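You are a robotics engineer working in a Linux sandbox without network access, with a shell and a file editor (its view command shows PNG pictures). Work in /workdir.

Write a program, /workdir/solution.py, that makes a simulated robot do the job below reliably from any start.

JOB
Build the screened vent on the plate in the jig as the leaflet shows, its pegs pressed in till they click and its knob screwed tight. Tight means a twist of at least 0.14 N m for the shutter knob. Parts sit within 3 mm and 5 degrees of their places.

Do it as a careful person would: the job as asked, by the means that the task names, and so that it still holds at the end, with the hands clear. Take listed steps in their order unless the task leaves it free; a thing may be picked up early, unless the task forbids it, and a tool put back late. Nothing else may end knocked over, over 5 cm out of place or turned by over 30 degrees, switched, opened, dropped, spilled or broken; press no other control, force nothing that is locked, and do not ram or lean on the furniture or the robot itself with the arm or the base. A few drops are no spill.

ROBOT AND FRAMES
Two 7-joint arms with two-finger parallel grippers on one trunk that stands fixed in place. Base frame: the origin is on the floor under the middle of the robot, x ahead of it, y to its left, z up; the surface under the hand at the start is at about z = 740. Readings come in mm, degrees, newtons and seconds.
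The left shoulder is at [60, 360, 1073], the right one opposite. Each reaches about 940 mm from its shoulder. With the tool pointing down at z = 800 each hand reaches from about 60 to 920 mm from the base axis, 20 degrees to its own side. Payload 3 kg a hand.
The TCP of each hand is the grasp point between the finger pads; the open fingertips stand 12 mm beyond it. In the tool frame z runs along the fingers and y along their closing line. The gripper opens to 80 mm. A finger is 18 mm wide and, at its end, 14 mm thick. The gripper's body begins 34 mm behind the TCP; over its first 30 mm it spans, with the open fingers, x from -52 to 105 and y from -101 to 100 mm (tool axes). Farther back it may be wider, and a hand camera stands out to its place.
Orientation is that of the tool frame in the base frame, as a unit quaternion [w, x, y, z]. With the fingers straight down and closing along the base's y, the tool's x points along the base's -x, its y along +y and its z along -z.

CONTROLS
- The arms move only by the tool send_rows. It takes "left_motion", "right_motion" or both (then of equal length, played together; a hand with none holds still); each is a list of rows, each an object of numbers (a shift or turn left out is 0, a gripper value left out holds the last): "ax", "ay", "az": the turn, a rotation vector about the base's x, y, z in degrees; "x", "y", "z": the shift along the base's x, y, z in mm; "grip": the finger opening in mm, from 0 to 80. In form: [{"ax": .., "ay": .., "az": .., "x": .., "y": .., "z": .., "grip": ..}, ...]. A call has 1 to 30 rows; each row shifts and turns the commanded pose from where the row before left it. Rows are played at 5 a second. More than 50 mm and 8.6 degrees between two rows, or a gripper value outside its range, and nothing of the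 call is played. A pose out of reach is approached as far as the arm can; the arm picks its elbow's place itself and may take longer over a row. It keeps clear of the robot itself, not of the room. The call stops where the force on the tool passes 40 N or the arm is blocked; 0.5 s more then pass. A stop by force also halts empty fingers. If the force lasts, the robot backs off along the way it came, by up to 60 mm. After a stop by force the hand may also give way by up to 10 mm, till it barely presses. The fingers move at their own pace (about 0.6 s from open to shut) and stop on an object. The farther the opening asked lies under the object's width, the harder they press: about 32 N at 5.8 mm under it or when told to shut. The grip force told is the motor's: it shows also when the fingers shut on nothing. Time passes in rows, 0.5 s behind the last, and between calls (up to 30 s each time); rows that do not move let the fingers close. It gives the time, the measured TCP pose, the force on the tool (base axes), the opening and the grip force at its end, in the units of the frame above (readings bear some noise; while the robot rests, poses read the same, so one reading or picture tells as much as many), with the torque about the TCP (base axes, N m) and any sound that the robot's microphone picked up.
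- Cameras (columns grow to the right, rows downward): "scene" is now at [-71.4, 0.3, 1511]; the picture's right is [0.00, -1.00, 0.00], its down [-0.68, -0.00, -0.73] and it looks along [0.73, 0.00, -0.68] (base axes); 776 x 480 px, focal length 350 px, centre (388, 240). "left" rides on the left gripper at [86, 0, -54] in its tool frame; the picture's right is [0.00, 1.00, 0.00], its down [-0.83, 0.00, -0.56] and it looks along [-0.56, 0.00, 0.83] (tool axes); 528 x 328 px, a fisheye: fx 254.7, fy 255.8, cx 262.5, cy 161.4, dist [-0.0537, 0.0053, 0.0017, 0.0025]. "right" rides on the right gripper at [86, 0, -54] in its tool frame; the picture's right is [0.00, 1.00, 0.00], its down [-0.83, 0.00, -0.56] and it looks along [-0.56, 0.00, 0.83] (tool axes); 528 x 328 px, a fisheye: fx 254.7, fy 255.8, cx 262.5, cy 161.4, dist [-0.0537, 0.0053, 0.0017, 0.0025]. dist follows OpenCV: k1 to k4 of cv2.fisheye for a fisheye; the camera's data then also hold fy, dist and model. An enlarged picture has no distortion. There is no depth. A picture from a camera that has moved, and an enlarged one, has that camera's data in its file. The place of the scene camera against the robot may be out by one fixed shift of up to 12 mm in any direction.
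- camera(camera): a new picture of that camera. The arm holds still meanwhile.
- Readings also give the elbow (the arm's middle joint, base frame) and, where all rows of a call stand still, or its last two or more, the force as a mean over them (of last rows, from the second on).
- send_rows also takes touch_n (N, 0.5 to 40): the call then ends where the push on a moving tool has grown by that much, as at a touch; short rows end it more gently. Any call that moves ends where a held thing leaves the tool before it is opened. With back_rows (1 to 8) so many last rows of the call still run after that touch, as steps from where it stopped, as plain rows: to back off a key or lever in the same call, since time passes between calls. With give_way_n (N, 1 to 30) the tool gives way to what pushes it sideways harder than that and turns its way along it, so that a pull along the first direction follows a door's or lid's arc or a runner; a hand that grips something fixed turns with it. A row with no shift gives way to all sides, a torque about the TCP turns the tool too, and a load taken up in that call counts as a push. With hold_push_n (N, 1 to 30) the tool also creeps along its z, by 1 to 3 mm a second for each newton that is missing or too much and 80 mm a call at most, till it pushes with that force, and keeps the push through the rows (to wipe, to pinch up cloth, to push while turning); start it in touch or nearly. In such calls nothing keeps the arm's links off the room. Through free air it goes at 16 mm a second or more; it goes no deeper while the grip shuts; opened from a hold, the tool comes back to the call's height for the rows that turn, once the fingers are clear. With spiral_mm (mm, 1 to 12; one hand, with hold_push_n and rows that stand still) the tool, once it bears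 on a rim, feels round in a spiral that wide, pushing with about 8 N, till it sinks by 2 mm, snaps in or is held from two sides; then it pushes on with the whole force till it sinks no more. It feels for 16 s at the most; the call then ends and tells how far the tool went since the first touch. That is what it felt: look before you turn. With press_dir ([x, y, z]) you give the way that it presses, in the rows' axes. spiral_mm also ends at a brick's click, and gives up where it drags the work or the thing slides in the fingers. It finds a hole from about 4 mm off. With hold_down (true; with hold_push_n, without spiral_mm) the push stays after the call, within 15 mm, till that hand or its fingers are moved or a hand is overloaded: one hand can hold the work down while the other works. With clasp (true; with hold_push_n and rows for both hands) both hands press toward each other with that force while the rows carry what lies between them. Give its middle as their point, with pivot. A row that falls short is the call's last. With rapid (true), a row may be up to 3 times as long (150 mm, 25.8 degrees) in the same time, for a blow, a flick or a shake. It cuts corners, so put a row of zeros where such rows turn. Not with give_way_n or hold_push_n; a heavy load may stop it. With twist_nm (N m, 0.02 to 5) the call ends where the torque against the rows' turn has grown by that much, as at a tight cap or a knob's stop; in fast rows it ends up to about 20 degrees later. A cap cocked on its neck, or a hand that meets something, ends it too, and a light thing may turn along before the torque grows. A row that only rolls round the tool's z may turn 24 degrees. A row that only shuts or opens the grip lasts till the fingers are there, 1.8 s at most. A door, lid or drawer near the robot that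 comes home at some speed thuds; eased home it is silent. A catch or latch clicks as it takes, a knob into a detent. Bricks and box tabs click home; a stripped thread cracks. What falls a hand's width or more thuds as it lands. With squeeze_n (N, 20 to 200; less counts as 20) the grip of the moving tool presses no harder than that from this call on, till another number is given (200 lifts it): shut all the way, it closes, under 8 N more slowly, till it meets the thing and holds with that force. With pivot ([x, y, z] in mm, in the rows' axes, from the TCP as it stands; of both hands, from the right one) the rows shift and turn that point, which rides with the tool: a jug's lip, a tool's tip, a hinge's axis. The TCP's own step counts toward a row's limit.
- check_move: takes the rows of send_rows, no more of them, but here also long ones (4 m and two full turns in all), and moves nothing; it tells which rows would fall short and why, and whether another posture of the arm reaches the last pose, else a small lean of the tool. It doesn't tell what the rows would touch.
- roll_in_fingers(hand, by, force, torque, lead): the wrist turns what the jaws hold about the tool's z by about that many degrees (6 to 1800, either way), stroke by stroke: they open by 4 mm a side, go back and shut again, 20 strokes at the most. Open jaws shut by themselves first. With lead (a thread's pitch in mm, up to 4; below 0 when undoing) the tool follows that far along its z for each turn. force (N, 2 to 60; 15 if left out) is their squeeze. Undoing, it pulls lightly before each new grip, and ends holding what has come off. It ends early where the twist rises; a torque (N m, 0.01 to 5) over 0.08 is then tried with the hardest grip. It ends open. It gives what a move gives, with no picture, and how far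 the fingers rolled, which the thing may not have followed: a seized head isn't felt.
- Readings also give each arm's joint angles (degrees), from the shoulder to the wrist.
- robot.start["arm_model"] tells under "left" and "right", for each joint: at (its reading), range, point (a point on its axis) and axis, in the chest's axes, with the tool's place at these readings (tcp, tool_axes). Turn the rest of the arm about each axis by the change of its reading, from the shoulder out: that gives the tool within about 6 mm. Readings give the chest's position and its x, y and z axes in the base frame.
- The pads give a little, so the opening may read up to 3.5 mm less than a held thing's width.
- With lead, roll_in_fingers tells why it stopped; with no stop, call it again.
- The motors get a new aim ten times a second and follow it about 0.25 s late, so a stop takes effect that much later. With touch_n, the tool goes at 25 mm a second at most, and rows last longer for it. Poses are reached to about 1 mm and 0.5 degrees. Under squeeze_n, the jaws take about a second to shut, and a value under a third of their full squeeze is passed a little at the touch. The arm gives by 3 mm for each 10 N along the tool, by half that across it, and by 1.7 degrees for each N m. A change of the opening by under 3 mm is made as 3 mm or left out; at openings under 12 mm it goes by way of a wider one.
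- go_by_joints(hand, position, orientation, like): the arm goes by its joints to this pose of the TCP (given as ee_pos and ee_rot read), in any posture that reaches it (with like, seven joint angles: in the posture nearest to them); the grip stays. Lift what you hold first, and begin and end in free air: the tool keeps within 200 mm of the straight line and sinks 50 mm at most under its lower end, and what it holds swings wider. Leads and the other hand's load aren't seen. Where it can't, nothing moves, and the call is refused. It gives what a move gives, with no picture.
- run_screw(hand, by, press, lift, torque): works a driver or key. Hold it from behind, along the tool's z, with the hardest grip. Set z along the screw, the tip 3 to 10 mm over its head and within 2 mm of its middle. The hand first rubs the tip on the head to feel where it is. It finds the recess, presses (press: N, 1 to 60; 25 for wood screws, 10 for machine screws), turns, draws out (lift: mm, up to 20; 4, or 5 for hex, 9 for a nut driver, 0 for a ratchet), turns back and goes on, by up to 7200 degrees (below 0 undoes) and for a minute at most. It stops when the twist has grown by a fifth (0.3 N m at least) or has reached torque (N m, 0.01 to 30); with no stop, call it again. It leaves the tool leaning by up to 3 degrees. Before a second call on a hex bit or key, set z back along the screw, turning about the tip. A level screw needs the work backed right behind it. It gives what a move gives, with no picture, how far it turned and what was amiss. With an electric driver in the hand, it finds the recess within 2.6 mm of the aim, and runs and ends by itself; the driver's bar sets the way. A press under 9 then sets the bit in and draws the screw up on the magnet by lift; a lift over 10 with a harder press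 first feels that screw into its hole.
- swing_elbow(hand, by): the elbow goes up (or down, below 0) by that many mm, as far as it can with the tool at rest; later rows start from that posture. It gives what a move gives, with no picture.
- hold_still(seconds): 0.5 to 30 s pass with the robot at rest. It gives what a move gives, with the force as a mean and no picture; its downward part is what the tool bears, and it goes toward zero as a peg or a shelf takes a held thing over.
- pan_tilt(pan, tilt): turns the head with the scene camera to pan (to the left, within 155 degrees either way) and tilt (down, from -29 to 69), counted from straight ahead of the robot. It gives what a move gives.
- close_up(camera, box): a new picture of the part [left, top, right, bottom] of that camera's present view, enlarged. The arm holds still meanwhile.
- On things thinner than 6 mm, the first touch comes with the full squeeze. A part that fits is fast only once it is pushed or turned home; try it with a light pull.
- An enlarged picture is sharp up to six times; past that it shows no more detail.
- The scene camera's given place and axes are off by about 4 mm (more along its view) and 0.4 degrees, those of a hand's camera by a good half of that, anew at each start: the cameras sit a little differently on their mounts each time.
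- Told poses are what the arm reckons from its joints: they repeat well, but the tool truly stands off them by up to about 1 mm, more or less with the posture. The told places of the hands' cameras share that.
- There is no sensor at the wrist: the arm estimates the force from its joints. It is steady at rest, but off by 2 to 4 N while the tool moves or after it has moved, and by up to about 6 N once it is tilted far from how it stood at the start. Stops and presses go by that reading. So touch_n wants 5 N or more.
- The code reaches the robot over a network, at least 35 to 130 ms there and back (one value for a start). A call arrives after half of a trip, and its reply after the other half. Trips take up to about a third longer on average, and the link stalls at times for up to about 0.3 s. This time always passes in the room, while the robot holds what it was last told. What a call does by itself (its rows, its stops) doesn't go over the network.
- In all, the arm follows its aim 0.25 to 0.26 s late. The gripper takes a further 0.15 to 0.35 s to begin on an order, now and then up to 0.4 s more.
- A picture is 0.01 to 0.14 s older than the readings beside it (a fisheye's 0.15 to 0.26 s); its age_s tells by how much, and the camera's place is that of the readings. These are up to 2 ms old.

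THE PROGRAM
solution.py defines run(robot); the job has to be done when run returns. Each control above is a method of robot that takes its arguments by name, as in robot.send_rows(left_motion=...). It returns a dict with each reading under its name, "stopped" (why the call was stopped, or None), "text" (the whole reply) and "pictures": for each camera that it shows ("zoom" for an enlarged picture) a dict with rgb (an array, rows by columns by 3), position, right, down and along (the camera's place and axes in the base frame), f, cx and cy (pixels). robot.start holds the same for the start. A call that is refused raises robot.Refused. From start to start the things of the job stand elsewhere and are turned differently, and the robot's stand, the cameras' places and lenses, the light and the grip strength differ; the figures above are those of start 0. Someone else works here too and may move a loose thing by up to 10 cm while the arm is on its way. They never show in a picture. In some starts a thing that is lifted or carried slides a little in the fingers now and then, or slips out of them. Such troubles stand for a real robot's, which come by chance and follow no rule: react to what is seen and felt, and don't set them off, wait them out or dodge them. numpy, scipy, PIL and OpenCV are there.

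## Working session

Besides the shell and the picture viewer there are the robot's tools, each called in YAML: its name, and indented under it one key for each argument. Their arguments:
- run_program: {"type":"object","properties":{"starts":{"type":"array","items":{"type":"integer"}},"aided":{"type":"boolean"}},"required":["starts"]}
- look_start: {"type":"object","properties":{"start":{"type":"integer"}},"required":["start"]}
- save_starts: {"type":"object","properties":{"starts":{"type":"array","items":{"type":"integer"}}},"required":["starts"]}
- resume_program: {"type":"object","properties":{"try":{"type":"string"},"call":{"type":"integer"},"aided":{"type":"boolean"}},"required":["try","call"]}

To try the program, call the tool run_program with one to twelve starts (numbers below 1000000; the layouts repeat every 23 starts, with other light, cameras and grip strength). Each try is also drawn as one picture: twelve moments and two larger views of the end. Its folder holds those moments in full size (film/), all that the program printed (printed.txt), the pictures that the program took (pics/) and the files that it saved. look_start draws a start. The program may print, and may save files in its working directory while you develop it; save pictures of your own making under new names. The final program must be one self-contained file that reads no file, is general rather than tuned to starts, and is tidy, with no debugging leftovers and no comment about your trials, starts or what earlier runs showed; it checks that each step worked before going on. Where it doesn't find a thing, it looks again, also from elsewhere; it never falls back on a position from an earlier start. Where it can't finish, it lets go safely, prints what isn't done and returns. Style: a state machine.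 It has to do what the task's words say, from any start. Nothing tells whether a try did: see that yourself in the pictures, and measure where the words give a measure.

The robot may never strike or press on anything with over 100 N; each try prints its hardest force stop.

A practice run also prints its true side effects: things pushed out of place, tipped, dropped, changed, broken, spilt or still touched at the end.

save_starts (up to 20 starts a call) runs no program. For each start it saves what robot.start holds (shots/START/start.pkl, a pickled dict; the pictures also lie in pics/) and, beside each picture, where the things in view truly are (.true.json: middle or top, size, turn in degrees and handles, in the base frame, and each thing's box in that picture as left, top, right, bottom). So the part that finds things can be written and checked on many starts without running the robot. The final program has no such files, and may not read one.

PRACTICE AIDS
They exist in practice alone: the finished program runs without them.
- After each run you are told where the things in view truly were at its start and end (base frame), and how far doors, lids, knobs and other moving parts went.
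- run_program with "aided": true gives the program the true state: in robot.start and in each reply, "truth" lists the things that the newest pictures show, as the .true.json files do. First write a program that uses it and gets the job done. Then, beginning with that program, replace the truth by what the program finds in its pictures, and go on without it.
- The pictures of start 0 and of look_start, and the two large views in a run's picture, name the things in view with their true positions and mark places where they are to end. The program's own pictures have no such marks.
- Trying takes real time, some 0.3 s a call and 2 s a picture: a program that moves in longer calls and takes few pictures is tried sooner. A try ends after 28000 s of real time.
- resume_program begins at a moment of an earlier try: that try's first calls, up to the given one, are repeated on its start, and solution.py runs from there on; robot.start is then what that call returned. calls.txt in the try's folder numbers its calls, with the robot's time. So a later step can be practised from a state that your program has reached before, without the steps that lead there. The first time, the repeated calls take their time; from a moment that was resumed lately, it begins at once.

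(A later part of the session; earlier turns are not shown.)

```bash
cd /workdir; sed -n 251,470p src/h_job.py; cat dev/harness.py
```

```text
            if on_jig and not part.built_in:
                self.handling.clear_away(part, *self.guide_task(seat))

    def put_guide(self, seat):
        plan = self.bring(seat, *self.guide_task(seat))
        hand, (across, along) = plan.hand, self.jig.pose[:3, :2].T
        self.hover(plan, 14, 0.7)
        for sway in (2.5, 3.5, 0):
            if self.handling.lower(hand, plan.goal[2, 3]) < 6:
                hand.move(raised(hand.aim, 0.7), 1.0)
                hand.move(shifted(hand.aim, 4.5 * np.sign(seat.place[0]) * across), 1.0, rest=1, touch_n=11)
                self.leave(seat, plan)
                return
            hand.rub(sway * along, 0.2 * sway * across, 3)
        raise Trouble("the guide does not go down between the posts")

    def fit_far_guide(self):
        if self.holds(self.far_guide, (1.8, 2, 5)):
            return State.NEAR_GUIDE
        self.take_off_stray_guide(self.far_guide)
        if not self.holds(self.shutter, (3, 7, 5.5), -2 * SHUTTER_BACK * X):
            return State.SHUTTER
        self.put_guide(self.far_guide)
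        return State.FAR_GUIDE

    def fit_near_guide(self):
        if self.holds(self.near_guide, (1.8, 2, 5)):
            return State.PEGS
        self.take_off_stray_guide(self.near_guide)
        if not self.holds(self.shutter, (10, 28, 4), level=True):
            return State.SHUTTER
        self.slide_shutter(3, 6, to_guide=True)
        self.put_guide(self.near_guide)
        return State.NEAR_GUIDE

    def start_peg(self, seat):
        """Stands a peg in its hole."""
        plan = self.bring(seat, *self.peg_task(seat))
        hand, guide = plan.hand, (self.far_guide if seat.place[0] > 0 else self.near_guide).part
        self.bench.travel(hand, shifted(plan.goal @ hand.grasp, 25 * Z - 22 * plan.goal[:3, 0]))
        view = self.handling.see_held(hand, 25)
        seen = best_of(self.handling.see_thing(view, guide, guide.pose @ pose(X * by), hand) for by in (0, -4, 4)).pose
        mouth = min((apply(seen, (a * HOLE_Y, GUIDE_HOLE, GUIDE_THICK)) for a in SIDES),
                    key=lambda point: np.linalg.norm(point - plan.goal[:3, 3]))
        target = pose(mouth + Z * (PEG_TIP + 4), plan.goal[:3, :3]) @ hand.grasp
        hand.shift(view.tool, target, 8, touch_n=8)
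        for aside, rubbing in itertools.product((0, 3.5, -3.5), (False, True)):
            if rubbing:
                hand.rub(2 * X, 2 * Y, 2)
            else:
                hand.correct(shifted(target, aside * plan.goal[:3, 0]), 2, touch_n=8)
            if self.handling.lower(hand, mouth[2] + PEG_TIP - PEG_STARTED, 2, 3) < 5.5:
                self.leave(seat, plan)
                return
        raise Trouble("the peg does not find its hole")

    def press_peg(self, seat):
        """Presses a peg home with the shut fingers, and listens for the click."""
        hand = self.point_at(apply(self.jig.pose, seat.place + Z * (PEG_HEAD / 2 + 0.5)), [seat.part], 28)
        self.bench.link.heard.clear()
        hand.move(raised(hand.aim, -44), 2, touch_n=PRESS_FORCE + 2 * min(seat.presses, 2))
        log('pressed', hand.tool[:3, 3].round(1), self.bench.link.heard)
        hand.move(raised(hand.aim, HOVER), 12)
        seat.presses += 1
        seat.clicked |= bool(self.bench.link.heard & {"snap", "click"})

    def fit_pegs(self):
        """A peg counts as home when it has clicked and is down, or stays quite down under three presses."""
        seat = next((seat for seat in self.pegs if not (seat.part and seat.part.built_in)), None)
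        if seat is None:
            return State.KNOB
        if not self.holds(seat, (3, 3, 3.5 if seat.clicked else 2 if seat.presses >= 3 else 0)):
            (self.press_peg if seat.started else self.start_peg)(seat)
        return State.PEGS

    def knob_on_stud(self, height):
        """Looks how far the shutter has slid, and whether the knob is on its stud and at most that high."""
        if not self.holds(self.shutter, (10, 28, 5), level=True):
            raise Trouble("the shutter is not seen in its place")
        self.knob.place[1] = apply(inverse(self.jig.pose), self.shutter.part.pose[:3, 3])[1]
        return self.holds(self.knob, (6, 6, height))

    def fit_knob(self):
        if self.knob_on_stud(KNOB_STARTED + 3):
            return State.TIGHTEN
        plan = self.bring(self.knob, *self.knob_task())
        hand, members = plan.hand, [seat.part for seat in (self.shutter, self.far_guide, self.near_guide)]
        shutter = Thing(SHUTTER_IN_GUIDES, self.jig.pose @ pose(self.knob.place * Y, turn(Z * 90)), members)
        goal = pose(Z * (STUD_TOP + 3), shutter.pose[:3, :3].T @ plan.goal[:3, :3])
        self.bench.travel(hand, raised(shutter.pose @ goal @ hand.grasp, 20))
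        self.handling.line_up(hand, shutter, goal, 0.6)
        for sway in (1.5, 2.5, 3.5, 0):
            height = self.handling.lower(hand, plan.goal[2, 3], 1.0)
            if height < -4:
                break
            if height < 2.5:
                self.leave(self.knob, plan)
                self.turn_left = THREAD_TURN
                return State.KNOB
            hand.rub(sway * X, sway * Y, 2.5)
        raise Trouble("the knob does not go onto the stud")

    def plan_strokes(self, knob):
        """The hand, and its grasp in the knob's frame, that can turn the knob through a whole stroke."""
        grasps, plans = round_grasps(20, 31, range(-24, 25, 6)), []
        stroke = [knob @ pose(rotation=turn(-Z * by)) for by in np.linspace(0, STROKE, 6)]
        for hand in self.bench.hands:
            costs = grasps.costs + sum(self.handling.rate(hand, grasps, self.knob.part, t) for t in stroke)
            rolls = [hand.posture(t @ grasps.tools)[3] for t in (stroke[0], stroke[-1])]
            costs[np.abs(rolls[1] - rolls[0]) > STROKE + 60] = np.inf
            i = costs.argmin()
            plans.append(Plan(costs[i], hand, grasps.tools[i], 31, grasps.openings[i], knob))
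        if np.isinf(cheapest(plans).cost):
            raise Trouble("no hand can turn the knob")
        return cheapest(plans)

    def stroke(self, plan, axis, angle, turn_pace, twist):
        """Takes the knob, turns it and lets go; gives how far the hand turned and whether the twist stopped it."""
        hand, thread = plan.hand, max(self.turn_left, 0) * THREAD_PITCH / 360
        start = pose((*axis[:2], self.jig.pose[2, 3] + KNOB_SEAT + thread)) @ plan.grasp
        hand.correct(start, 30, turn_pace=8.2)
        if apart(hand.tool, start)[0] > 1.2:
            hand.correct(start, 2)
        hand.grip(0)
        if abs(hand.gap - 30) > 3:
            raise Trouble("the fingers missed the knob")
        before, push = hand.tool, 1.5 if self.turn_left > THREAD_TURN - 400 else 0.3
        stopped = hand.follow([shifted(turned(hand.aim, -Z * angle * share, axis), -Z * push * share)
                               for share in np.linspace(0.05, 1, 20)], turn_pace=turn_pace, twist_nm=twist)
        made = apart(before, hand.tool)[1]
        log('stroke', round(self.turn_left), round(made), truth('knob'), truth('shutter'))
        self.turn_left -= made
        hand.grip(plan.opening)
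        return made, bool(stopped)

    def tighten(self):
        """Runs the knob down its whole thread, and then on till two slow strokes in a row soon meet the twist.

        The arm's own friction can pass for that twist, so it is not heeded earlier. The pads slip on a tight knob.
        """
        part = self.knob.part
        plan = self.plan_strokes(pose(part.pose[:3, 3]))
        hand, firm = plan.hand, 0
        self.bench.travel(hand, raised(plan.goal @ plan.grasp, HOVER))
        view = hand.look(part.boxes.grown(60).corners())
        axis = self.handling.see_thing(view, part, part.pose).pose[:3, 3]
        hand.grip(plan.opening)
        hand.shift(view.tool, pose(axis) @ plan.grasp, 5, touch_n=9)
        for _ in range(45):
            if self.turn_left > 0:
                self.stroke(plan, axis, min(STROKE, self.turn_left + 5), 7.5, JAM_TWIST)
                continue
            made, stopped = self.stroke(plan, axis, STROKE / 2, 2, TIGHT_TWIST * (1 if self.turn_left > -150 else 0.7))
            firm = firm + 1 if stopped and made < 25 else 0
            if firm == 2:
                hand.move(raised(hand.aim, HOVER), 12)
                return State.CHECK
        raise Trouble("the knob does not get tight")

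    def check(self):
        """Turning the knob slides the shutter, so that is brought back to the middle before all is looked over."""
        if not self.holds(self.shutter, (10, 1.6, 5), level=True):
            if not self.shutter.started:
                raise Trouble("the shutter is not seen in its place")
            self.slide_shutter(20, 31)
            return State.CHECK
        if not all(self.holds(seat, (3, 3, 3.5)) for seat in self.pegs):
            return State.PEGS
        return State.DONE if self.knob_on_stud(3.5) else State.KNOB

    def step(self, state):
        return {State.SURVEY: self.survey, State.SCREEN: self.fit_screen, State.SHUTTER: self.fit_shutter,
                State.CLEAR: self.clear, State.FAR_GUIDE: self.fit_far_guide, State.NEAR_GUIDE: self.fit_near_guide,
                State.PEGS: self.fit_pegs, State.KNOB: self.fit_knob, State.TIGHTEN: self.tighten,
                State.CHECK: self.check}[state]()

    def regain(self):
        """After trouble: gets both hands empty and clear and looks over the loose parts; tells whether that worked."""
        for _ in range(3):
            with reported("getting clear"):
                for hand in self.bench.hands:
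                    self.handling.recover(hand)
                if len(self.bench.all(JIG)) and not self.jig.rough:
                    self.bench.take_stock(self.bench.loose())
                return True
        return False

    def withdraw(self):
        for hand in self.bench.hands:
            with reported("withdrawing"):
                if hand.part:
                    self.handling.lower(hand, TABLE_HEIGHT, 3)
                    self.handling.let_go(hand, hand.gap + 8)
                self.bench.park(hand)

    def work(self, state=State.SURVEY):
        """Runs the steps; a step that makes no headway in several visits ends the job."""
        visits = collections.Counter()
        while state is not State.DONE:
            progress = state, sum(thing.built_in for thing in self.bench.things)
            visits[progress] += 1
            if visits[progress] > MOST_VISITS:
                break
            with reported(state.value):
                state = self.step(state)
                continue
            if not self.regain():
                break
            state = State.KNOB if state is State.TIGHTEN else state
        self.withdraw()
        left = [later.value for later in State][list(State).index(state):-1]
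        print("Not done: " + ", ".join(left) if left else "The vent is built.")


def run(robot):
    Job(robot).work()
"""dev only: logs calls, draws fits, saves state for resume"""
import sys,time,pickle,os,traceback,contextlib
import core
from core import *
LOG=open('log.txt','w',buffering=1); N=[0]; DRAWN=[]; DEPTH=[0]; TRUTH=[None]
def log(*a): print('%4d'%N[0],' '*DEPTH[0],*a,file=LOG)
core.log=log
def fmt(a):
    if isinstance(a,np.ndarray):
        if a.shape==(4,4): return '<%.1f %.1f %.1f y%.1f z%s>'%(*a[:3,3],heading(a[:3,1])-90,np.round(a[:3,2],2).tolist())
        return str(np.round(a,1).tolist()) if a.size<7 else 'arr'
    if isinstance(a,Thing): return a.shape.name+fmt(a.pose)
    if isinstance(a,Shape): return a.name
    if isinstance(a,Hand): return a.side
    if isinstance(a,Fit): return 'Fit %.2f/%.2f %s'%(a.score,a.share,fmt(a.pose))
    if isinstance(a,Plan): return 'Plan %.1f %s g%s op%.0f goal%s'%(a.cost,fmt(a.hand),fmt(a.grasp),a.opening,fmt(a.goal))
    if isinstance(a,(float,np.floating)): return '%.2f'%a
    if isinstance(a,(bool,np.bool_,int,str,type(None))): return str(a)
    if isinstance(a,(list,tuple)) and len(a)<4 and type(a) in (list,tuple): return '['+', '.join(map(fmt,a))+']'
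    return '.'
class Proxy:
    def __init__(s,r): s.r=r; s.start=r.start; s.Refused=r.Refused
    def __getattr__(s,n):
        if n.startswith('__') or n=='r': raise AttributeError(n)
        def f(**k):
            N[0]+=1; r=getattr(s.r,n)(**k)
            if n!='close_up':
                h='left' if 'left_motion' in k or k.get('hand')=='left' else 'right'
                o={a:b for a,b in k.items() if not a.endswith('motion')}
                extra=[l for l in r['text'].split('\n') if not l.startswith(('left_','right_','clock','chest','head','left joints','right joints')) and l.strip()]
                if o or r['stopped'] or any(w in r['text'] for w in ('heard','click','thud','crack','short')) or VERBOSE:
                    log('  >',n,h,len(k.get(h+'_motion',[])),o,r[h+'_ee_pos'],'F',r[h+'_contact_force'],'T',r[h+'_torque'],'gap',r[h+'_finger_gap'],' | '.join(extra)[:260])
            if 'heard' in r['text'] and not SEEN: SEEN.append(1); log('KEYS',{k:v for k,v in r.items() if not k.startswith(('left','right','chest','text','truth','pictures'))})
            if r.get('truth'): TRUTH[0]=r['truth']
            return r
        return f
VERBOSE=False; SEEN=[]
def trace(owner,names):
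    for n in names.split():
        def mk(f,n):
            def g(*a,**k):
                args=' '.join(fmt(x) for x in list(a)+list(k.values()) if fmt(x)!='.'); t0=time.process_time()
                if n.lower() not in QUIET: log(n,args)
                DEPTH[0]+=1
                try: r=f(*a,**k)
                finally: DEPTH[0]-=1
                if r is not None and fmt(r)!='.': log(' =',n if n in QUIET else '',fmt(r),'(%.0fs)'%(time.process_time()-t0) if time.process_time()-t0>4 else '')
                return r
            return g
        if hasattr(owner,n): setattr(owner,n,mk(getattr(owner,n),n))
QUIET=set('recognise plan_direct plan_by_stages see_held see_thing'.split())
_fit=core.fit
def fit2(shape,start,views,blockers=NOTHING,*a,**k):
    F=_fit(shape,start,views,blockers,*a,**k)
    for v in views:
        b=v.__dict__.setdefault('best',{})
        if shape.name not in b or F.score>b[shape.name][1].score: b[shape.name]=(shape,F,blockers)
    return F
core.fit=fit2
_init=View.__init__
def flush(keep=0):
    os.makedirs('v',exist_ok=True)
    while len(DRAWN)>keep:
        n,v=DRAWN.pop(0); im=rgb_of(v); txt=str(n)
        for sh,F,bl in v.__dict__.get('best',{}).values(): draw(im,v,sh,F.pose,blockers=bl); txt+=' %s %.2f'%(sh.name[:3],F.score)
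        cv2.imwrite('v/%04d.jpg'%n,label(im,txt)[...,::-1])
        if v.tool is not None: pickle.dump(dict(rgb=rgb_of(v),f=v.f,cx=v.centre[0],cy=v.centre[1],camera=v.camera,tool=v.tool,blockers=(v.blockers.middle,v.blockers.axes,v.blockers.half),best={k:(F.pose,F.score) for k,(s,F,b) in v.__dict__.get('best',{}).items()},truth=v.truth),open('v/%04d.pkl'%n,'wb')) if KEEP else None
KEEP=True
def init2(s,*a,**k): _init(s,*a,**k); s.truth=TRUTH[0]; DRAWN.append((N[0],s)); flush(12)
View.__init__=init2
class P(pickle.Pickler):
    def persistent_id(s,o): return ('S',o.name) if isinstance(o,Shape) else ('R',) if isinstance(o,Proxy) else None
def save(job): P(open('state%d.pkl'%N[0],'wb')).dump(job)
def load(path,n,robot):
    class U(pickle.Unpickler):
        def persistent_load(s,i): return robot if i[0]=='R' else getattr(core,i[1].upper())
    N[0]=n; return U(open('/workdir/runs/%s/state%d.pkl'%(path,n),'rb')).load()
trace(Bench,'measure take_stock')
trace(Hand,"calibrate"); trace(Handling,"plan_push push plan_direct plan_by_stages see_thing plan_at pick set_down let_go line_up fetch"); core.fmt=fmt
@contextlib.contextmanager
def session():
    try: yield
    except Exception: log(traceback.format_exc()); print(traceback.format_exc()[-600:])
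    finally: flush()
def truth(name,near=None):
    L=[t for t in TRUTH[0] or [] if name in t['name']]
    if not L: return None
    t=min(L,key=lambda t:np.linalg.norm(np.array(t['centre'])-near)) if near is not None else L[0]
    return '%s yaw%s tilt%s %s'%(t['centre'],t['yaw'],t['tilt'],t['foot_top_z'])
core.truth=truth
def again(j,f,*a):
    for k in range(3):
        try: return f(*a)
        except Trouble as e:
            log('TROUBLE',e)
            for h in j.bench.hands:
                if h.part and h.gap>5: raise
                if h.part:
                    p=h.part; h.part=None; h.move(raised(h.aim,40),12); h.grip(80)

_step=Job.step
def step(s,state):
    s.now=state; log('STATE',state.name); save(s); return _step(s,state)
Job.step=step
def go(robot,run=None,n=None):
  with session():
    if run: j=load(run,n,Proxy(robot)); j.bench.link.readings=robot.start; j.work(j.now)
    else: Job(Proxy(robot)).work()
def twist_test():
    "after tightening: log torque against angle"
    _t=Job.tighten
    def t(j):
        r=_t(j); part=j.knob.part; plan=j.plan_strokes(pose(part.pose[:3,3]*[1,1,0]+Z*(j.jig.pose[2,3]+SHUTTER_THICK))); h=plan.hand
        j.bench.travel(h,raised(plan.goal@plan.grasp,HOVER)); view=h.look(part.boxes.grown(60).corners())
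        axis=j.handling.see_thing(view,part,plan.goal).pose[:3,3]; h.grip(plan.opening); h.shift(view.tool,pose(axis)@plan.grasp,5,touch_n=9); h.grip(0); t0=h.tool
        for by in [0]+[1.5]*6+[4]*8+[-4]*3:
            h.follow([turned(h.aim,-Z*by,axis)],turn_pace=3,rest=3); h.look(square(axis,40)); h.play([{}]*2)
            log('tw',round(apart(t0,h.tool)[1],1),h.reading('torque'),h.reading('finger_force'),h.gap,truth('knob'),truth('shutter'),j.bench.link.readings.get('heard'))
        h.grip(plan.opening); h.move(raised(h.aim,HOVER),12); return r
    Job.tighten=t
def drops(robot,**wanted):
    "dev only: lets parts go in mid-travel to practise the recovery; wanted = shape name -> chance per travel, most drops"
    rng=np.random.default_rng(int(abs(robot.start['right_ee_pos'][0]*1000+robot.start['left_ee_pos'][1]*10))); left={k:v[1] for k,v in wanted.items()}
    _travel,_play=Hand.travel,Hand.play; armed=[False]
    def travel(s,*a):
        n=s.part.shape.name if s.part else None
        armed[0]=bool(left.get(n)) and rng.random()<wanted[n][0]
        try: return _travel(s,*a)
        finally: armed[0]=False
    def play(s,rows,**o):
        if armed[0] and len(rows)>7:
            armed[0]=False; left[s.part.shape.name]-=1; k=int(rng.integers(1,len(rows)-4)); rows=[dict(r) for r in rows[:k+4]]; rows[k]['grip']=min(80,s.gap+12)
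            _play(s,rows,**o); _play(s,[{'grip':0}]); s.aim=s.tool; log('DROP',s.part.shape.name,fmt(s.tool)); return 'dropped '+s.part.shape.name
        return _play(s,rows,**o)
    Hand.travel,Hand.play=travel,play
```

run_program:
  starts: [100]

```text
start 100: the program ran to its end; ended at 1373 s after 654 calls; force stops 0; side effects: none; picture: runs/039_start100/film.png
truly, at the start (base frame, mm): insect screen middle [810.0, 188.0, 756.0], turned 0.0 degrees; slotted shutter middle [811.0, 301.0, 765.0], turned -49.0 degrees; rebated guide middle [773.0, -218.0, 749.0], turned -4.0 degrees; rebated guide middle [898.0, -301.0, 749.0], turned -8.0 degrees; headed peg middle [669.0, 261.0, 747.0], turned 128.0 degrees; headed peg middle [627.0, -269.0, 747.0], turned 77.0 degrees; headed peg middle [755.0, 117.0, 747.0], turned 110.0 degrees; headed peg middle [558.0, 59.0, 747.0], turned -69.0 degrees; shutter knob middle [845.0, -390.0, 758.0], turned -51.0 degrees; vent plate middle [810.0, -30.0, 760.0], turned -90.0 degrees
truly, at the end (base frame, mm): insect screen middle [810.0, -30.0, 765.0], turned -90.0 degrees; slotted shutter middle [810.0, -31.0, 779.0], turned -89.0 degrees; rebated guide middle [850.0, -30.0, 777.0], turned -90.0 degrees; rebated guide middle [770.0, -30.0, 777.0], turned 90.0 degrees; headed peg middle [853.0, 55.0, 778.0], turned 98.0 degrees; headed peg middle [767.0, 55.0, 777.0], turned -167.0 degrees; headed peg middle [853.0, -115.0, 777.0], turned -164.0 degrees; headed peg middle [767.0, -115.0, 777.0], turned -123.0 degrees; shutter knob middle [810.0, -31.0, 797.0], turned -5.0 degrees
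clearing the room round the jig: the fingers met something beside the peg
The vent is built.
```

run_program:
  starts: [101,102,103,104,105,106,107,108,109,110,111]

```text
start 101: the program ran to its end; ended at 2157 s after 1032 calls; force stops 0; side effects: none; picture: runs/040_start101/film.png
truly, at the start (base frame, mm): insect screen middle [810.0, 138.0, 756.0], turned 0.0 degrees; slotted shutter middle [775.0, 230.0, 765.0], turned -33.0 degrees; rebated guide middle [834.0, -249.0, 749.0], turned 2.0 degrees; rebated guide middle [697.0, -378.0, 749.0], turned -26.0 degrees; headed peg middle [620.0, -160.0, 747.0], turned -160.0 degrees; headed peg middle [740.0, 73.0, 747.0], turned -57.0 degrees; headed peg middle [653.0, -255.0, 747.0], turned 143.0 degrees; headed peg middle [577.0, 31.0, 747.0], turned 170.0 degrees; shutter knob middle [569.0, -57.0, 758.0], turned 170.0 degrees
truly, at the end (base frame, mm): insect screen middle [810.0, -81.0, 765.0], turned 90.0 degrees; slotted shutter middle [810.0, -82.0, 779.0], turned 89.0 degrees; rebated guide middle [770.0, -81.0, 777.0], turned 90.0 degrees; rebated guide middle [850.0, -80.0, 777.0], turned -90.0 degrees; headed peg middle [767.0, -166.0, 777.0], turned 159.0 degrees; headed peg middle [853.0, -166.0, 777.0], turned -29.0 degrees; headed peg middle [767.0, 4.0, 778.0], turned 165.0 degrees; headed peg middle [853.0, 4.0, 777.0], turned -120.0 degrees; shutter knob middle [810.0, -82.0, 797.0], turned -55.0 degrees
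the shutter: stopped in row 8 (left hand): the held thing left the tool; the commanded pose is now the measured one
clearing the room round the jig: the peg is no longer where it was
clearing the room round the jig: the peg is no longer where it was
clearing the room round the jig: the peg is no longer where it was
the pegs: stopped in row 12 (left hand): the held thing left the tool; the commanded pose is now the measured one
the pegs: stopped in row 13 (right hand): the held thing left the tool; the commanded pose is now the measured one
the pegs: stopped in row 4 (right hand): the held thing left the tool; the commanded pose is now the measured one
The vent is built.

start 102: the program ran to its end; ended at 1310 s after 614 calls; force stops 0; side effects: none; picture: runs/040_start102/film.png
truly, at the start (base frame, mm): insect screen middle [810.0, 288.0, 756.0], turned 0.0 degrees; slotted shutter middle [699.0, 371.0, 751.0], turned -93.0 degrees; rebated guide middle [850.0, -137.0, 749.0], turned 178.0 degrees; rebated guide middle [814.0, -229.0, 749.0], turned -14.0 degrees; headed peg middle [579.0, 90.0, 747.0], turned 73.0 degrees; headed peg middle [566.0, 164.0, 747.0], turned -174.0 degrees; headed peg middle [619.0, -160.0, 747.0], turned 146.0 degrees; headed peg middle [654.0, -50.0, 747.0], turned 18.0 degrees; shutter knob middle [613.0, 4.0, 758.0], turned -69.0 degrees; vent plate middle [810.0, 70.0, 760.0], turned -90.0 degrees
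truly, at the end (base frame, mm): insect screen middle [810.0, 70.0, 765.0], turned -90.0 degrees; slotted shutter middle [810.0, 70.0, 779.0], turned 91.0 degrees; rebated guide middle [770.0, 70.0, 777.0], turned 90.0 degrees; rebated guide middle [850.0, 70.0, 777.0], turned -90.0 degrees; headed peg middle [853.0, 155.0, 777.0], turned 109.0 degrees; headed peg middle [767.0, 155.0, 777.0], turned -167.0 degrees; headed peg middle [767.0, -15.0, 777.0], turned -118.0 degrees; headed peg middle [853.0, -15.0, 777.0], turned -129.0 degrees; shutter knob middle [810.0, 70.0, 797.0], turned 111.0 degrees
The vent is built.

start 103: the program ran to its end; ended at 1563 s after 720 calls; force stops 0; side effects: none; picture: runs/040_start103/film.png
truly, at the start (base frame, mm): insect screen middle [810.0, 138.0, 756.0], turned 0.0 degrees; slotted shutter middle [744.0, 275.0, 754.0], turned -147.0 degrees; rebated guide middle [795.0, -275.0, 749.0], turned -13.0 degrees; rebated guide middle [882.0, -407.0, 749.0], turned -166.0 degrees; headed peg middle [595.0, -139.0, 747.0], turned 133.0 degrees; headed peg middle [707.0, -18.0, 747.0], turned 147.0 degrees; headed peg middle [685.0, 148.0, 747.0], turned 132.0 degrees; headed peg middle [709.0, -86.0, 747.0], turned -14.0 degrees; shutter knob middle [591.0, -213.0, 758.0], turned -135.0 degrees
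truly, at the end (base frame, mm): insect screen middle [810.0, -81.0, 765.0], turned 90.0 degrees; slotted shutter middle [810.0, -79.0, 779.0], turned -90.0 degrees; rebated guide middle [770.0, -80.0, 777.0], turned 90.0 degrees; rebated guide middle [850.0, -80.0, 777.0], turned -90.0 degrees; headed peg middle [853.0, -165.0, 777.0], turned -110.0 degrees; headed peg middle [767.0, -165.0, 777.0], turned -103.0 degrees; headed peg middle [767.0, 5.0, 777.0], turned 179.0 degrees; headed peg middle [853.0, 5.0, 777.0], turned 179.0 degrees; shutter knob middle [810.0, -79.0, 797.0], turned 1.0 degrees
clearing the room round the jig: the fingers missed the peg
The vent is built.

start 104: the program ran to its end; ended at 1534 s after 709 calls; force stops 0; side effects: none; picture: runs/040_start104/film.png
truly, at the start (base frame, mm): insect screen middle [810.0, 188.0, 756.0], turned 0.0 degrees; slotted shutter middle [832.0, 337.0, 761.0], turned 65.0 degrees; rebated guide middle [784.0, -210.0, 749.0], turned 179.0 degrees; rebated guide middle [886.0, -399.0, 749.0], turned -90.0 degrees; headed peg middle [698.0, -48.0, 747.0], turned 18.0 degrees; headed peg middle [751.0, 122.0, 747.0], turned 106.0 degrees; headed peg middle [553.0, -100.0, 747.0], turned 118.0 degrees; headed peg middle [652.0, -133.0, 747.0], turned 88.0 degrees; shutter knob middle [663.0, 161.0, 758.0], turned -85.0 degrees; vent plate middle [810.0, -30.0, 760.0], turned -90.0 degrees
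truly, at the end (base frame, mm): insect screen middle [810.0, -31.0, 765.0], turned -90.0 degrees; slotted shutter middle [810.0, -31.0, 779.0], turned -91.0 degrees; rebated guide middle [850.0, -30.0, 777.0], turned -90.0 degrees; rebated guide middle [770.0, -30.0, 777.0], turned 90.0 degrees; headed peg middle [767.0, -115.0, 777.0], turned -132.0 degrees; headed peg middle [853.0, -115.0, 778.0], turned -164.0 degrees; headed peg middle [767.0, 55.0, 777.0], turned 162.0 degrees; headed peg middle [853.0, 55.0, 777.0], turned 121.0 degrees; shutter knob middle [810.0, -31.0, 797.0], turned 94.0 degrees
the far guide: the guide is no longer where it was
The vent is built.

start 105: the program ran to its end; ended at 1588 s after 749 calls; force stops 0; side effects: none; picture: runs/040_start105/film.png
truly, at the start (base frame, mm): insect screen middle [810.0, 188.0, 756.0], turned 0.0 degrees; slotted shutter middle [849.0, 354.0, 760.0], turned 47.0 degrees; rebated guide middle [704.0, -229.0, 749.0], turned -1.0 degrees; rebated guide middle [741.0, -334.0, 749.0], turned -1.0 degrees; headed peg middle [571.0, -48.0, 747.0], turned -116.0 degrees; headed peg middle [554.0, -93.0, 747.0], turned -178.0 degrees; headed peg middle [619.0, 179.0, 747.0], turned -143.0 degrees; headed peg middle [710.0, -120.0, 747.0], turned 27.0 degrees; shutter knob middle [648.0, -108.0, 758.0], turned 51.0 degrees; vent plate middle [810.0, -30.0, 760.0], turned -90.0 degrees
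truly, at the end (base frame, mm): insect screen middle [811.0, -30.0, 765.0], turned -90.0 degrees; slotted shutter middle [811.0, -31.0, 779.0], turned -90.0 degrees; rebated guide middle [850.0, -31.0, 777.0], turned -90.0 degrees; rebated guide middle [770.0, -30.0, 777.0], turned 90.0 degrees; headed peg middle [767.0, 55.0, 777.0], turned -174.0 degrees; headed peg middle [767.0, -115.0, 777.0], turned -106.0 degrees; headed peg middle [853.0, 55.0, 777.0], turned 123.0 degrees; headed peg middle [853.0, -115.0, 777.0], turned -139.0 degrees; shutter knob middle [811.0, -31.0, 797.0], turned 51.0 degrees
The vent is built.

start 106: the program ran to its end; ended at 1898 s after 867 calls; force stops 0; side effects: none; picture: runs/040_start106/film.png
truly, at the start (base frame, mm): insect screen middle [810.0, 188.0, 756.0], turned 0.0 degrees; slotted shutter middle [793.0, 361.0, 759.0], turned -88.0 degrees; rebated guide middle [768.0, -341.0, 749.0], turned 179.0 degrees; rebated guide middle [602.0, -240.0, 749.0], turned 79.0 degrees; headed peg middle [584.0, 124.0, 747.0], turned 143.0 degrees; headed peg middle [559.0, 65.0, 747.0], turned 167.0 degrees; headed peg middle [680.0, 266.0, 747.0], turned 80.0 degrees; headed peg middle [718.0, -151.0, 754.0], turned -174.0 degrees; shutter knob middle [564.0, -39.0, 758.0], turned 77.0 degrees; vent plate middle [810.0, -30.0, 760.0], turned -90.0 degrees
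truly, at the end (base frame, mm): insect screen middle [810.0, -31.0, 765.0], turned -90.0 degrees; slotted shutter middle [810.0, -31.0, 779.0], turned 90.0 degrees; rebated guide middle [770.0, -30.0, 777.0], turned 90.0 degrees; rebated guide middle [850.0, -30.0, 777.0], turned -90.0 degrees; headed peg middle [853.0, 54.0, 777.0], turned 97.0 degrees; headed peg middle [767.0, -115.0, 777.0], turned -111.0 degrees; headed peg middle [767.0, 55.0, 777.0], turned 166.0 degrees; headed peg middle [853.0, -116.0, 777.0], turned -5.0 degrees; shutter knob middle [810.0, -31.0, 797.0], turned -103.0 degrees
clearing the room round the jig: the fingers missed the peg
clearing the room round the jig: the fingers met something beside the peg
clearing the room round the jig: the peg is no longer where it was
The vent is built.

start 107: the program ran to its end; ended at 1404 s after 650 calls; force stops 0; side effects: none; picture: runs/040_start107/film.png
truly, at the start (base frame, mm): insect screen middle [810.0, 138.0, 756.0], turned 0.0 degrees; slotted shutter middle [771.0, 284.0, 759.0], turned 169.0 degrees; rebated guide middle [806.0, -263.0, 749.0], turned 4.0 degrees; rebated guide middle [738.0, -390.0, 749.0], turned 33.0 degrees; headed peg middle [670.0, 97.0, 747.0], turned 158.0 degrees; headed peg middle [600.0, 76.0, 747.0], turned -86.0 degrees; headed peg middle [914.0, -367.0, 747.0], turned -137.0 degrees; headed peg middle [595.0, 3.0, 747.0], turned 56.0 degrees; shutter knob middle [622.0, -187.0, 758.0], turned 79.0 degrees
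truly, at the end (base frame, mm): insect screen middle [810.0, -81.0, 765.0], turned 90.0 degrees; slotted shutter middle [810.0, -80.0, 779.0], turned 90.0 degrees; rebated guide middle [770.0, -80.0, 777.0], turned 90.0 degrees; rebated guide middle [850.0, -80.0, 777.0], turned -90.0 degrees; headed peg middle [853.0, 5.0, 777.0], turned 105.0 degrees; headed peg middle [767.0, -166.0, 777.0], turned -130.0 degrees; headed peg middle [767.0, 4.0, 777.0], turned -156.0 degrees; headed peg middle [853.0, -165.0, 777.0], turned -112.0 degrees; shutter knob middle [810.0, -80.0, 797.0], turned -146.0 degrees
The vent is built.

start 108: the program ran to its end; ended at 1704 s after 765 calls; force stops 0; side effects: none; picture: runs/040_start108/film.png
truly, at the start (base frame, mm): insect screen middle [810.0, 188.0, 756.0], turned 0.0 degrees; slotted shutter middle [794.0, 268.0, 765.0], turned 21.0 degrees; rebated guide middle [631.0, -239.0, 749.0], turned 103.0 degrees; rebated guide middle [826.0, -411.0, 749.0], turned -32.0 degrees; headed peg middle [600.0, 124.0, 747.0], turned 133.0 degrees; headed peg middle [713.0, 125.0, 747.0], turned 2.0 degrees; headed peg middle [636.0, 217.0, 747.0], turned 161.0 degrees; headed peg middle [631.0, -36.0, 747.0], turned -172.0 degrees; shutter knob middle [680.0, 148.0, 758.0], turned 146.0 degrees; vent plate middle [810.0, -30.0, 760.0], turned -90.0 degrees
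truly, at the end (base frame, mm): insect screen middle [810.0, -30.0, 765.0], turned -90.0 degrees; slotted shutter middle [810.0, -32.0, 779.0], turned -90.0 degrees; rebated guide middle [850.0, -30.0, 777.0], turned -90.0 degrees; rebated guide middle [770.0, -30.0, 777.0], turned 90.0 degrees; headed peg middle [853.0, -115.0, 778.0], turned -106.0 degrees; headed peg middle [853.0, 55.0, 777.0], turned -71.0 degrees; headed peg middle [767.0, 55.0, 778.0], turned -169.0 degrees; headed peg middle [767.0, -115.0, 778.0], turned 171.0 degrees; shutter knob middle [810.0, -32.0, 797.0], turned -34.0 degrees
clearing the room round the jig: the peg is no longer where it was
The vent is built.

start 109: the program ran to its end; ended at 1542 s after 713 calls; force stops 0; side effects: none; picture: runs/040_start109/film.png
truly, at the start (base frame, mm): insect screen middle [810.0, 288.0, 756.0], turned 0.0 degrees; slotted shutter middle [675.0, 341.0, 751.0], turned 97.0 degrees; rebated guide middle [743.0, -123.0, 749.0], turned 0.0 degrees; rebated guide middle [808.0, -299.0, 749.0], turned 28.0 degrees; headed peg middle [581.0, 55.0, 747.0], turned 174.0 degrees; headed peg middle [525.0, -110.0, 747.0], turned -153.0 degrees; headed peg middle [605.0, 214.0, 747.0], turned 126.0 degrees; headed peg middle [670.0, -57.0, 747.0], turned -88.0 degrees; shutter knob middle [739.0, 222.0, 758.0], turned -89.0 degrees; vent plate middle [810.0, 70.0, 760.0], turned -90.0 degrees
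truly, at the end (base frame, mm): insect screen middle [810.0, 70.0, 765.0], turned -90.0 degrees; slotted shutter middle [810.0, 68.0, 779.0], turned -90.0 degrees; rebated guide middle [850.0, 69.0, 777.0], turned -90.0 degrees; rebated guide middle [770.0, 70.0, 777.0], turned 90.0 degrees; headed peg middle [767.0, 155.0, 777.0], turned -159.0 degrees; headed peg middle [853.0, -15.0, 777.0], turned 171.0 degrees; headed peg middle [767.0, -15.0, 777.0], turned 177.0 degrees; headed peg middle [853.0, 155.0, 777.0], turned 89.0 degrees; shutter knob middle [810.0, 68.0, 797.0], turned 90.0 degrees
the near guide: the guide is no longer where it was
The vent is built.

start 110: the program ran to its end; ended at 2137 s after 975 calls; force stops 0; side effects: none; picture: runs/040_start110/film.png
truly, at the start (base frame, mm): insect screen middle [810.0, 288.0, 756.0], turned 0.0 degrees; slotted shutter middle [879.0, 409.0, 761.0], turned 6.0 degrees; rebated guide middle [791.0, -118.0, 749.0], turned 2.0 degrees; rebated guide middle [845.0, -188.0, 749.0], turned 176.0 degrees; headed peg middle [693.0, 370.0, 747.0], turned 122.0 degrees; headed peg middle [823.0, 236.0, 749.0], turned -83.0 degrees; headed peg middle [655.0, -44.0, 747.0], turned -96.0 degrees; headed peg middle [624.0, 164.0, 747.0], turned 131.0 degrees; shutter knob middle [749.0, -292.0, 758.0], turned -68.0 degrees; vent plate middle [810.0, 70.0, 760.0], turned -90.0 degrees
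truly, at the end (base frame, mm): insect screen middle [810.0, 70.0, 765.0], turned -90.0 degrees; slotted shutter middle [810.0, 69.0, 779.0], turned -90.0 degrees; rebated guide middle [850.0, 70.0, 777.0], turned -90.0 degrees; rebated guide middle [770.0, 70.0, 777.0], turned 90.0 degrees; headed peg middle [767.0, -15.0, 777.0], turned 178.0 degrees; headed peg middle [853.0, -15.0, 778.0], turned -88.0 degrees; headed peg middle [853.0, 155.0, 778.0], turned 89.0 degrees; headed peg middle [767.0, 155.0, 777.0], turned -169.0 degrees; shutter knob middle [810.0, 69.0, 797.0], turned 67.0 degrees
the shutter: the shutter is no longer where it was
clearing the room round the jig: the fingers missed the peg
clearing the room round the jig: the fingers missed the peg
the far guide: stopped in row 5 (left hand): the held thing left the tool; the commanded pose is now the measured one
The vent is built.

start 111: the program ran to its end; ended at 1723 s after 810 calls; force stops 0; side effects: none; picture: runs/040_start111/film.png
truly, at the start (base frame, mm): insect screen middle [810.0, 188.0, 756.0], turned 0.0 degrees; slotted shutter middle [842.0, 359.0, 758.0], turned -136.0 degrees; rebated guide middle [797.0, -227.0, 749.0], turned -7.0 degrees; rebated guide middle [734.0, -380.0, 749.0], turned 21.0 degrees; headed peg middle [605.0, -115.0, 747.0], turned 84.0 degrees; headed peg middle [562.0, -25.0, 747.0], turned -146.0 degrees; headed peg middle [643.0, 21.0, 747.0], turned -151.0 degrees; headed peg middle [611.0, 82.0, 747.0], turned -156.0 degrees; shutter knob middle [700.0, 46.0, 758.0], turned -18.0 degrees
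truly, at the end (base frame, mm): insect screen middle [810.0, -30.0, 765.0], turned -90.0 degrees; slotted shutter middle [810.0, -30.0, 779.0], turned 90.0 degrees; rebated guide middle [770.0, -30.0, 777.0], turned 90.0 degrees; rebated guide middle [850.0, -30.0, 777.0], turned -90.0 degrees; headed peg middle [853.0, 55.0, 777.0], turned 123.0 degrees; headed peg middle [767.0, -115.0, 777.0], turned -169.0 degrees; headed peg middle [767.0, 55.0, 777.0], turned -169.0 degrees; headed peg middle [853.0, -115.0, 777.0], turned -109.0 degrees; shutter knob middle [810.0, -30.0, 797.0], turned 164.0 degrees
The vent is built.
```

View /workdir/runs/040_start108/film.png

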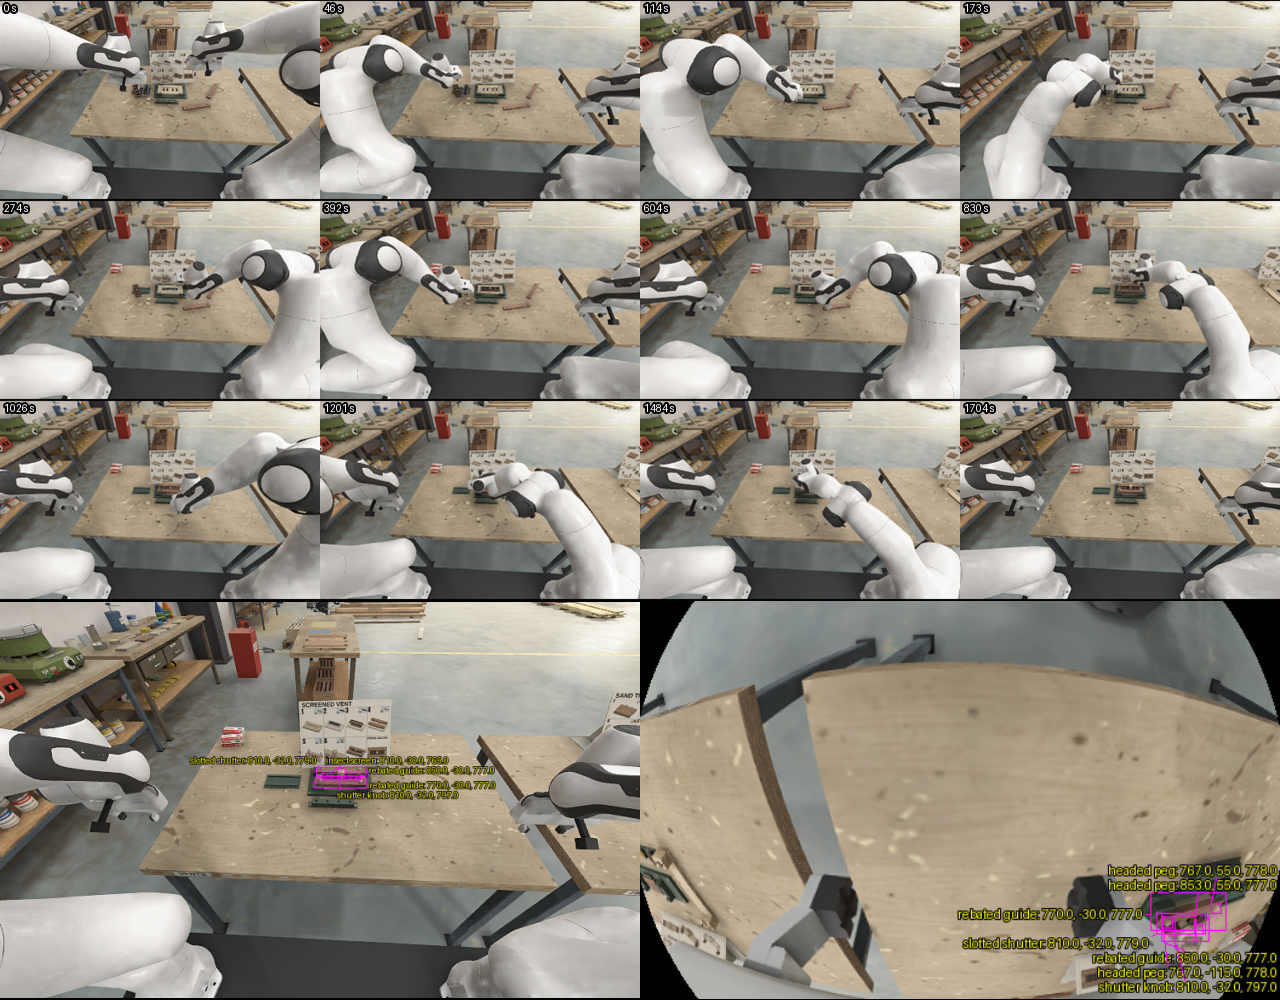

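```bash
cd /workdir
for d in runs/03[5-7]_start*; do echo -n "$(basename $d): "; awk '/STATE CHECK/{f=1} f' $d/log.txt | grep -E "slide lack|holds.*" | grep -E "slide lack|779" | sed -E 's/.*slide lack ([-0-9.]+) \[([^]]*)\].*/L\1(\2)/; s/.*holds Fit [^<]*<([^y]*)y.*> (\[[^]]*\]) plate (\[[^]]*\]) (\[[^]]*\]).*/H\2t\4/' | tr -d ' ' | tr '\n' ' ' | cut -c1-260; echo; done
```

```text
035_start19: H[3.60.41.]t[809.0,-30.0,779.0] L0.4(809.0,-30.0,779.0) H[3.30.91.3]t[809.0,-30.0,779.0] L0.8(809.0,-31.0,779.0) L-0.3(809.0,-30.0,779.0) H[1.40.20.3]t[809.0,-30.0,779.0] H[1.30.10.2]t[809.0,-30.0,779.0] 

035_start21: H[0.50.51.]t[810.0,-130.0,779.0] H[0.40.40.9]t[810.0,-130.0,779.0] 

035_start46: H[1.0.60.6]t[810.0,-30.0,779.0] H[0.80.71.5]t[810.0,-30.0,779.0] 

035_start47: H[0.33.20.8]t[810.0,-33.0,779.0] L3.6(810.0,-34.0,779.0) L0.1(811.0,-30.0,779.0) H[1.50.60.6]t[811.0,-30.0,779.0] H[1.90.80.4]t[811.0,-30.0,779.0] 

035_start48: H[0.10.71.5]t[810.0,70.0,779.0] H[0.81.0.2]t[810.0,70.0,779.0] 

035_start49: H[0.21.70.8]t[810.0,-31.0,779.0] L2.2(810.0,-32.0,779.0) L-0.1(811.0,-29.0,779.0) H[0.70.81.1]t[811.0,-29.0,779.0] H[0.70.70.8]t[811.0,-29.0,779.0] 

035_start50: H[1.0.80.6]t[810.0,169.0,779.0] H[0.81.82.4]t[810.0,169.0,779.0] H[0.90.50.7]t[810.0,169.0,779.0] H[1.10.50.9]t[810.0,169.0,779.0] 

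035_start51: H[0.20.12.3]t[809.0,-31.0,779.0] H[0.30.21.3]t[809.0,-31.0,779.0] H[0.30.31.1]t[809.0,-31.0,779.0] H[0.51.40.7]t[810.0,-31.0,779.0] H[0.41.30.9]t[810.0,-31.0,779.0] 

036_start48: H[1.1.1.4]t[810.0,70.0,779.0] H[1.1.12.1]t[810.0,70.0,779.0] 

036_start52: H[0.417.50.9]t[810.0,87.0,779.0] L-17.4(810.0,88.0,779.0) L-0.8(811.0,71.0,779.0) L0.1(811.0,70.0,779.0) H[0.90.21.1]t[811.0,70.0,779.0] H[1.0.20.9]t[811.0,70.0,779.0] 

036_start53: H[1.0.91.5]t[810.0,-31.0,779.0] H[0.91.51.1]t[810.0,-31.0,779.0] 

036_start54: H[0.72.30.5]t[810.0,-27.0,779.0] L-1.5(810.0,-28.0,779.0) L-0.6(810.0,-29.0,779.0) H[0.40.20.5]t[810.0,-30.0,779.0] H[0.60.10.6]t[810.0,-30.0,779.0] 

036_start55: H[0.50.70.9]t[810.0,-80.0,779.0] H[0.50.80.6]t[810.0,-80.0,779.0] 

036_start56: H[0.70.41.4]t[810.0,70.0,779.0] H[0.60.31.]t[810.0,70.0,779.0] 

036_start57: H[0.20.11.]t[810.0,-80.0,779.0] H[0.40.40.6]t[810.0,-80.0,779.0] 

036_start58: H[1.1.30.4]t[810.0,-29.0,779.0] H[0.31.41.4]t[810.0,-29.0,779.0] 

037_start52: H[0.11.51.]t[810.0,69.0,779.0] H[0.21.51.5]t[810.0,69.0,779.0] 

037_start59: H[1.22.70.5]t[810.0,-32.0,779.0] L2.8(810.0,-32.0,779.0) L0.4(810.0,-30.0,779.0) H[0.50.20.8]t[810.0,-30.0,779.0] H[0.40.20.8]t[810.0,-30.0,779.0] 

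037_start61: H[1.50.70.7]t[810.0,-80.0,779.0] H[1.10.50.5]t[810.0,-80.0,779.0] 

037_start62: H[2.83.81.3]t[810.0,-34.0,779.0] L4.8(810.0,-35.0,779.0) L-1.0(810.0,-29.0,779.0) L0.4(810.0,-30.0,779.0) H[0.70.20.9]t[810.0,-30.0,779.0] H[0.90.30.]t[810.0,-30.0,779.0] 

037_start63: H[0.81.21.4]t[810.0,69.0,779.0] H[0.91.11.1]t[810.0,69.0,779.0] 

037_start64: H[1.2.10.6]t[810.0,68.0,779.0] L1.5(810.0,68.0,779.0) L0.4(810.0,69.0,779.0) H[0.61.0.9]t[810.0,69.0,779.0] H[0.71.0.7]t[810.0,69.0,779.0] 

037_start66: H[0.80.30.7]t[810.0,-130.0,779.0] H[1.0.91.1]t[810.0,-130.0,779.0] 

037_start68: H[0.42.31.1]t[810.0,22.0,779.0] L-2.6(810.0,23.0,779.0) L0.2(810.0,20.0,779.0) H[0.90.31.3]t[810.0,20.0,779.0] H[0.60.60.3]t[810.0,20.0,779.0] 
```

```bash
cd /workdir; cp -r src /tmp/src_v2; cp -r src dev/src_v2; cat dev/ed.py; cat dev/stub; cat dev/st; grep -n "DROP\|STATE KNOB\|TROUBLE" runs/038_start69/log.txt | tail -20; grep -n "DROP\|STATE KNOB\|TROUBLE" runs/038_start71/log.txt | tail -8 | cut -c1-150
```

```text
def sub(f,a,b,n=1):
    f=f if '/' in f else [x for x in __import__('glob').glob('/workdir/src/%s_*.py'%f)][0]
    s=open(f).read(); assert s.count(a)>=1,(f,a); open(f,'w').write(s.replace(a,b) if n==0 else s.replace(a,b,n))
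def cut(f,a,z,b):
    "replace from the start of a up to the start of z (or the end)"
    f=f if '/' in f else [x for x in __import__('glob').glob('/workdir/src/%s_*.py'%f)][0]
    s=open(f).read(); i=s.index(a); k=s.index(z,i+1) if z else len(s); open(f,'w').write(s[:i]+b+s[k:])
#!/bin/bash
# stub ["'RUN',N"]
printf "import sys; sys.path.insert(0,'/workdir/dev')\nfrom harness import *\ndef run(robot): go(robot${1:+,$1})\n" > /workdir/solution.py
#!/bin/bash
# st RUN : states and troubles
for d in /workdir/runs/$1*; do echo -n "$(basename $d): "; grep -E "STATE|TROUBLE|go_by_joints|Traceback|its limit" $d/log.txt | awk '{ if ($2=="STATE") { if ($3!=p) printf "%s:%s ",$1,$3; else printf "%s ",$1; p=$3 } else if ($2=="TROUBLE") printf "[T%s] ",$1; else if ($0~/its limit/) printf "[F%s] ",$1; else if ($0~/Traceback/) printf "[CRASH] "; else printf "[J%s] ",$1 } END{print ""}'; done
1011: 948  STATE KNOB
1016: 953  TROUBLE a knob is missing
1096:1053  STATE KNOB
1101:1058  TROUBLE a knob is missing
1225:1184  STATE KNOB
1231:1190  TROUBLE a knob is missing
1344:1311  STATE KNOB
1350:1317  TROUBLE a knob is missing
1479:1448  STATE KNOB
1485:1454  TROUBLE a knob is missing
1596:1574  STATE KNOB
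1602:1580  TROUBLE a knob is missing
1696:1688  STATE KNOB
1701:1693  TROUBLE a knob is missing
1844:1834  STATE KNOB
1850:1840  TROUBLE a knob is missing
1979:1975  STATE KNOB
1985:1981  TROUBLE a knob is missing
2114:2110  STATE KNOB
2120:2116  TROUBLE a knob is missing
1692:1644  STATE KNOB
1697:1649  TROUBLE a knob is missing
1804:1762  STATE KNOB
1809:1767  TROUBLE a knob is missing
1900:1874  STATE KNOB
1905:1879  TROUBLE a knob is missing
2004:1992  STATE KNOB
2009:1997  TROUBLE a knob is missing
```

```bash
cd /workdir; grep -h "TROUBLE" runs/03[3-7]_start*/log.txt | sed -E 's/^ *[0-9]+ +TROUBLE //; s/row [0-9]+ \([a-z]+ hand\)/row N/' | cut -c1-90 | sort | uniq -c | sort -rn; grep -B3 -h "left the tool\|left the fingers" runs/03[0-7]_start*/log.txt | grep -E "pick |held" | head -0; for f in runs/03[0-7]_start*/log.txt; do awk '/ pick /{p=$3} /TROUBLE.*(left the tool|left the fingers)/{print substr(p,1,index(p,"<")-1)}' $f; done | sort | uniq -c
```

```text
     18 stopped in row N: the held thing left the tool; the commanded pose is now the measured one
      9 the fingers missed the knob
      8 a shutter was not found
      7 the guide is no longer where it was
      7 a peg was not found
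      4 the peg does not find its hole
      4 the fingers missed the peg
      2 the peg is no longer where it was
      2 the knob does not go onto the stud
      1 the shutter is not seen in its place
      1 the knob is no longer where it was
      1 the fingers missed the screen
      1 the fingers met something beside the peg
      1 the fingers cannot get there
      1 a knob was not found
      5 guide
      2 knob
     15 peg
      4 shutter
```

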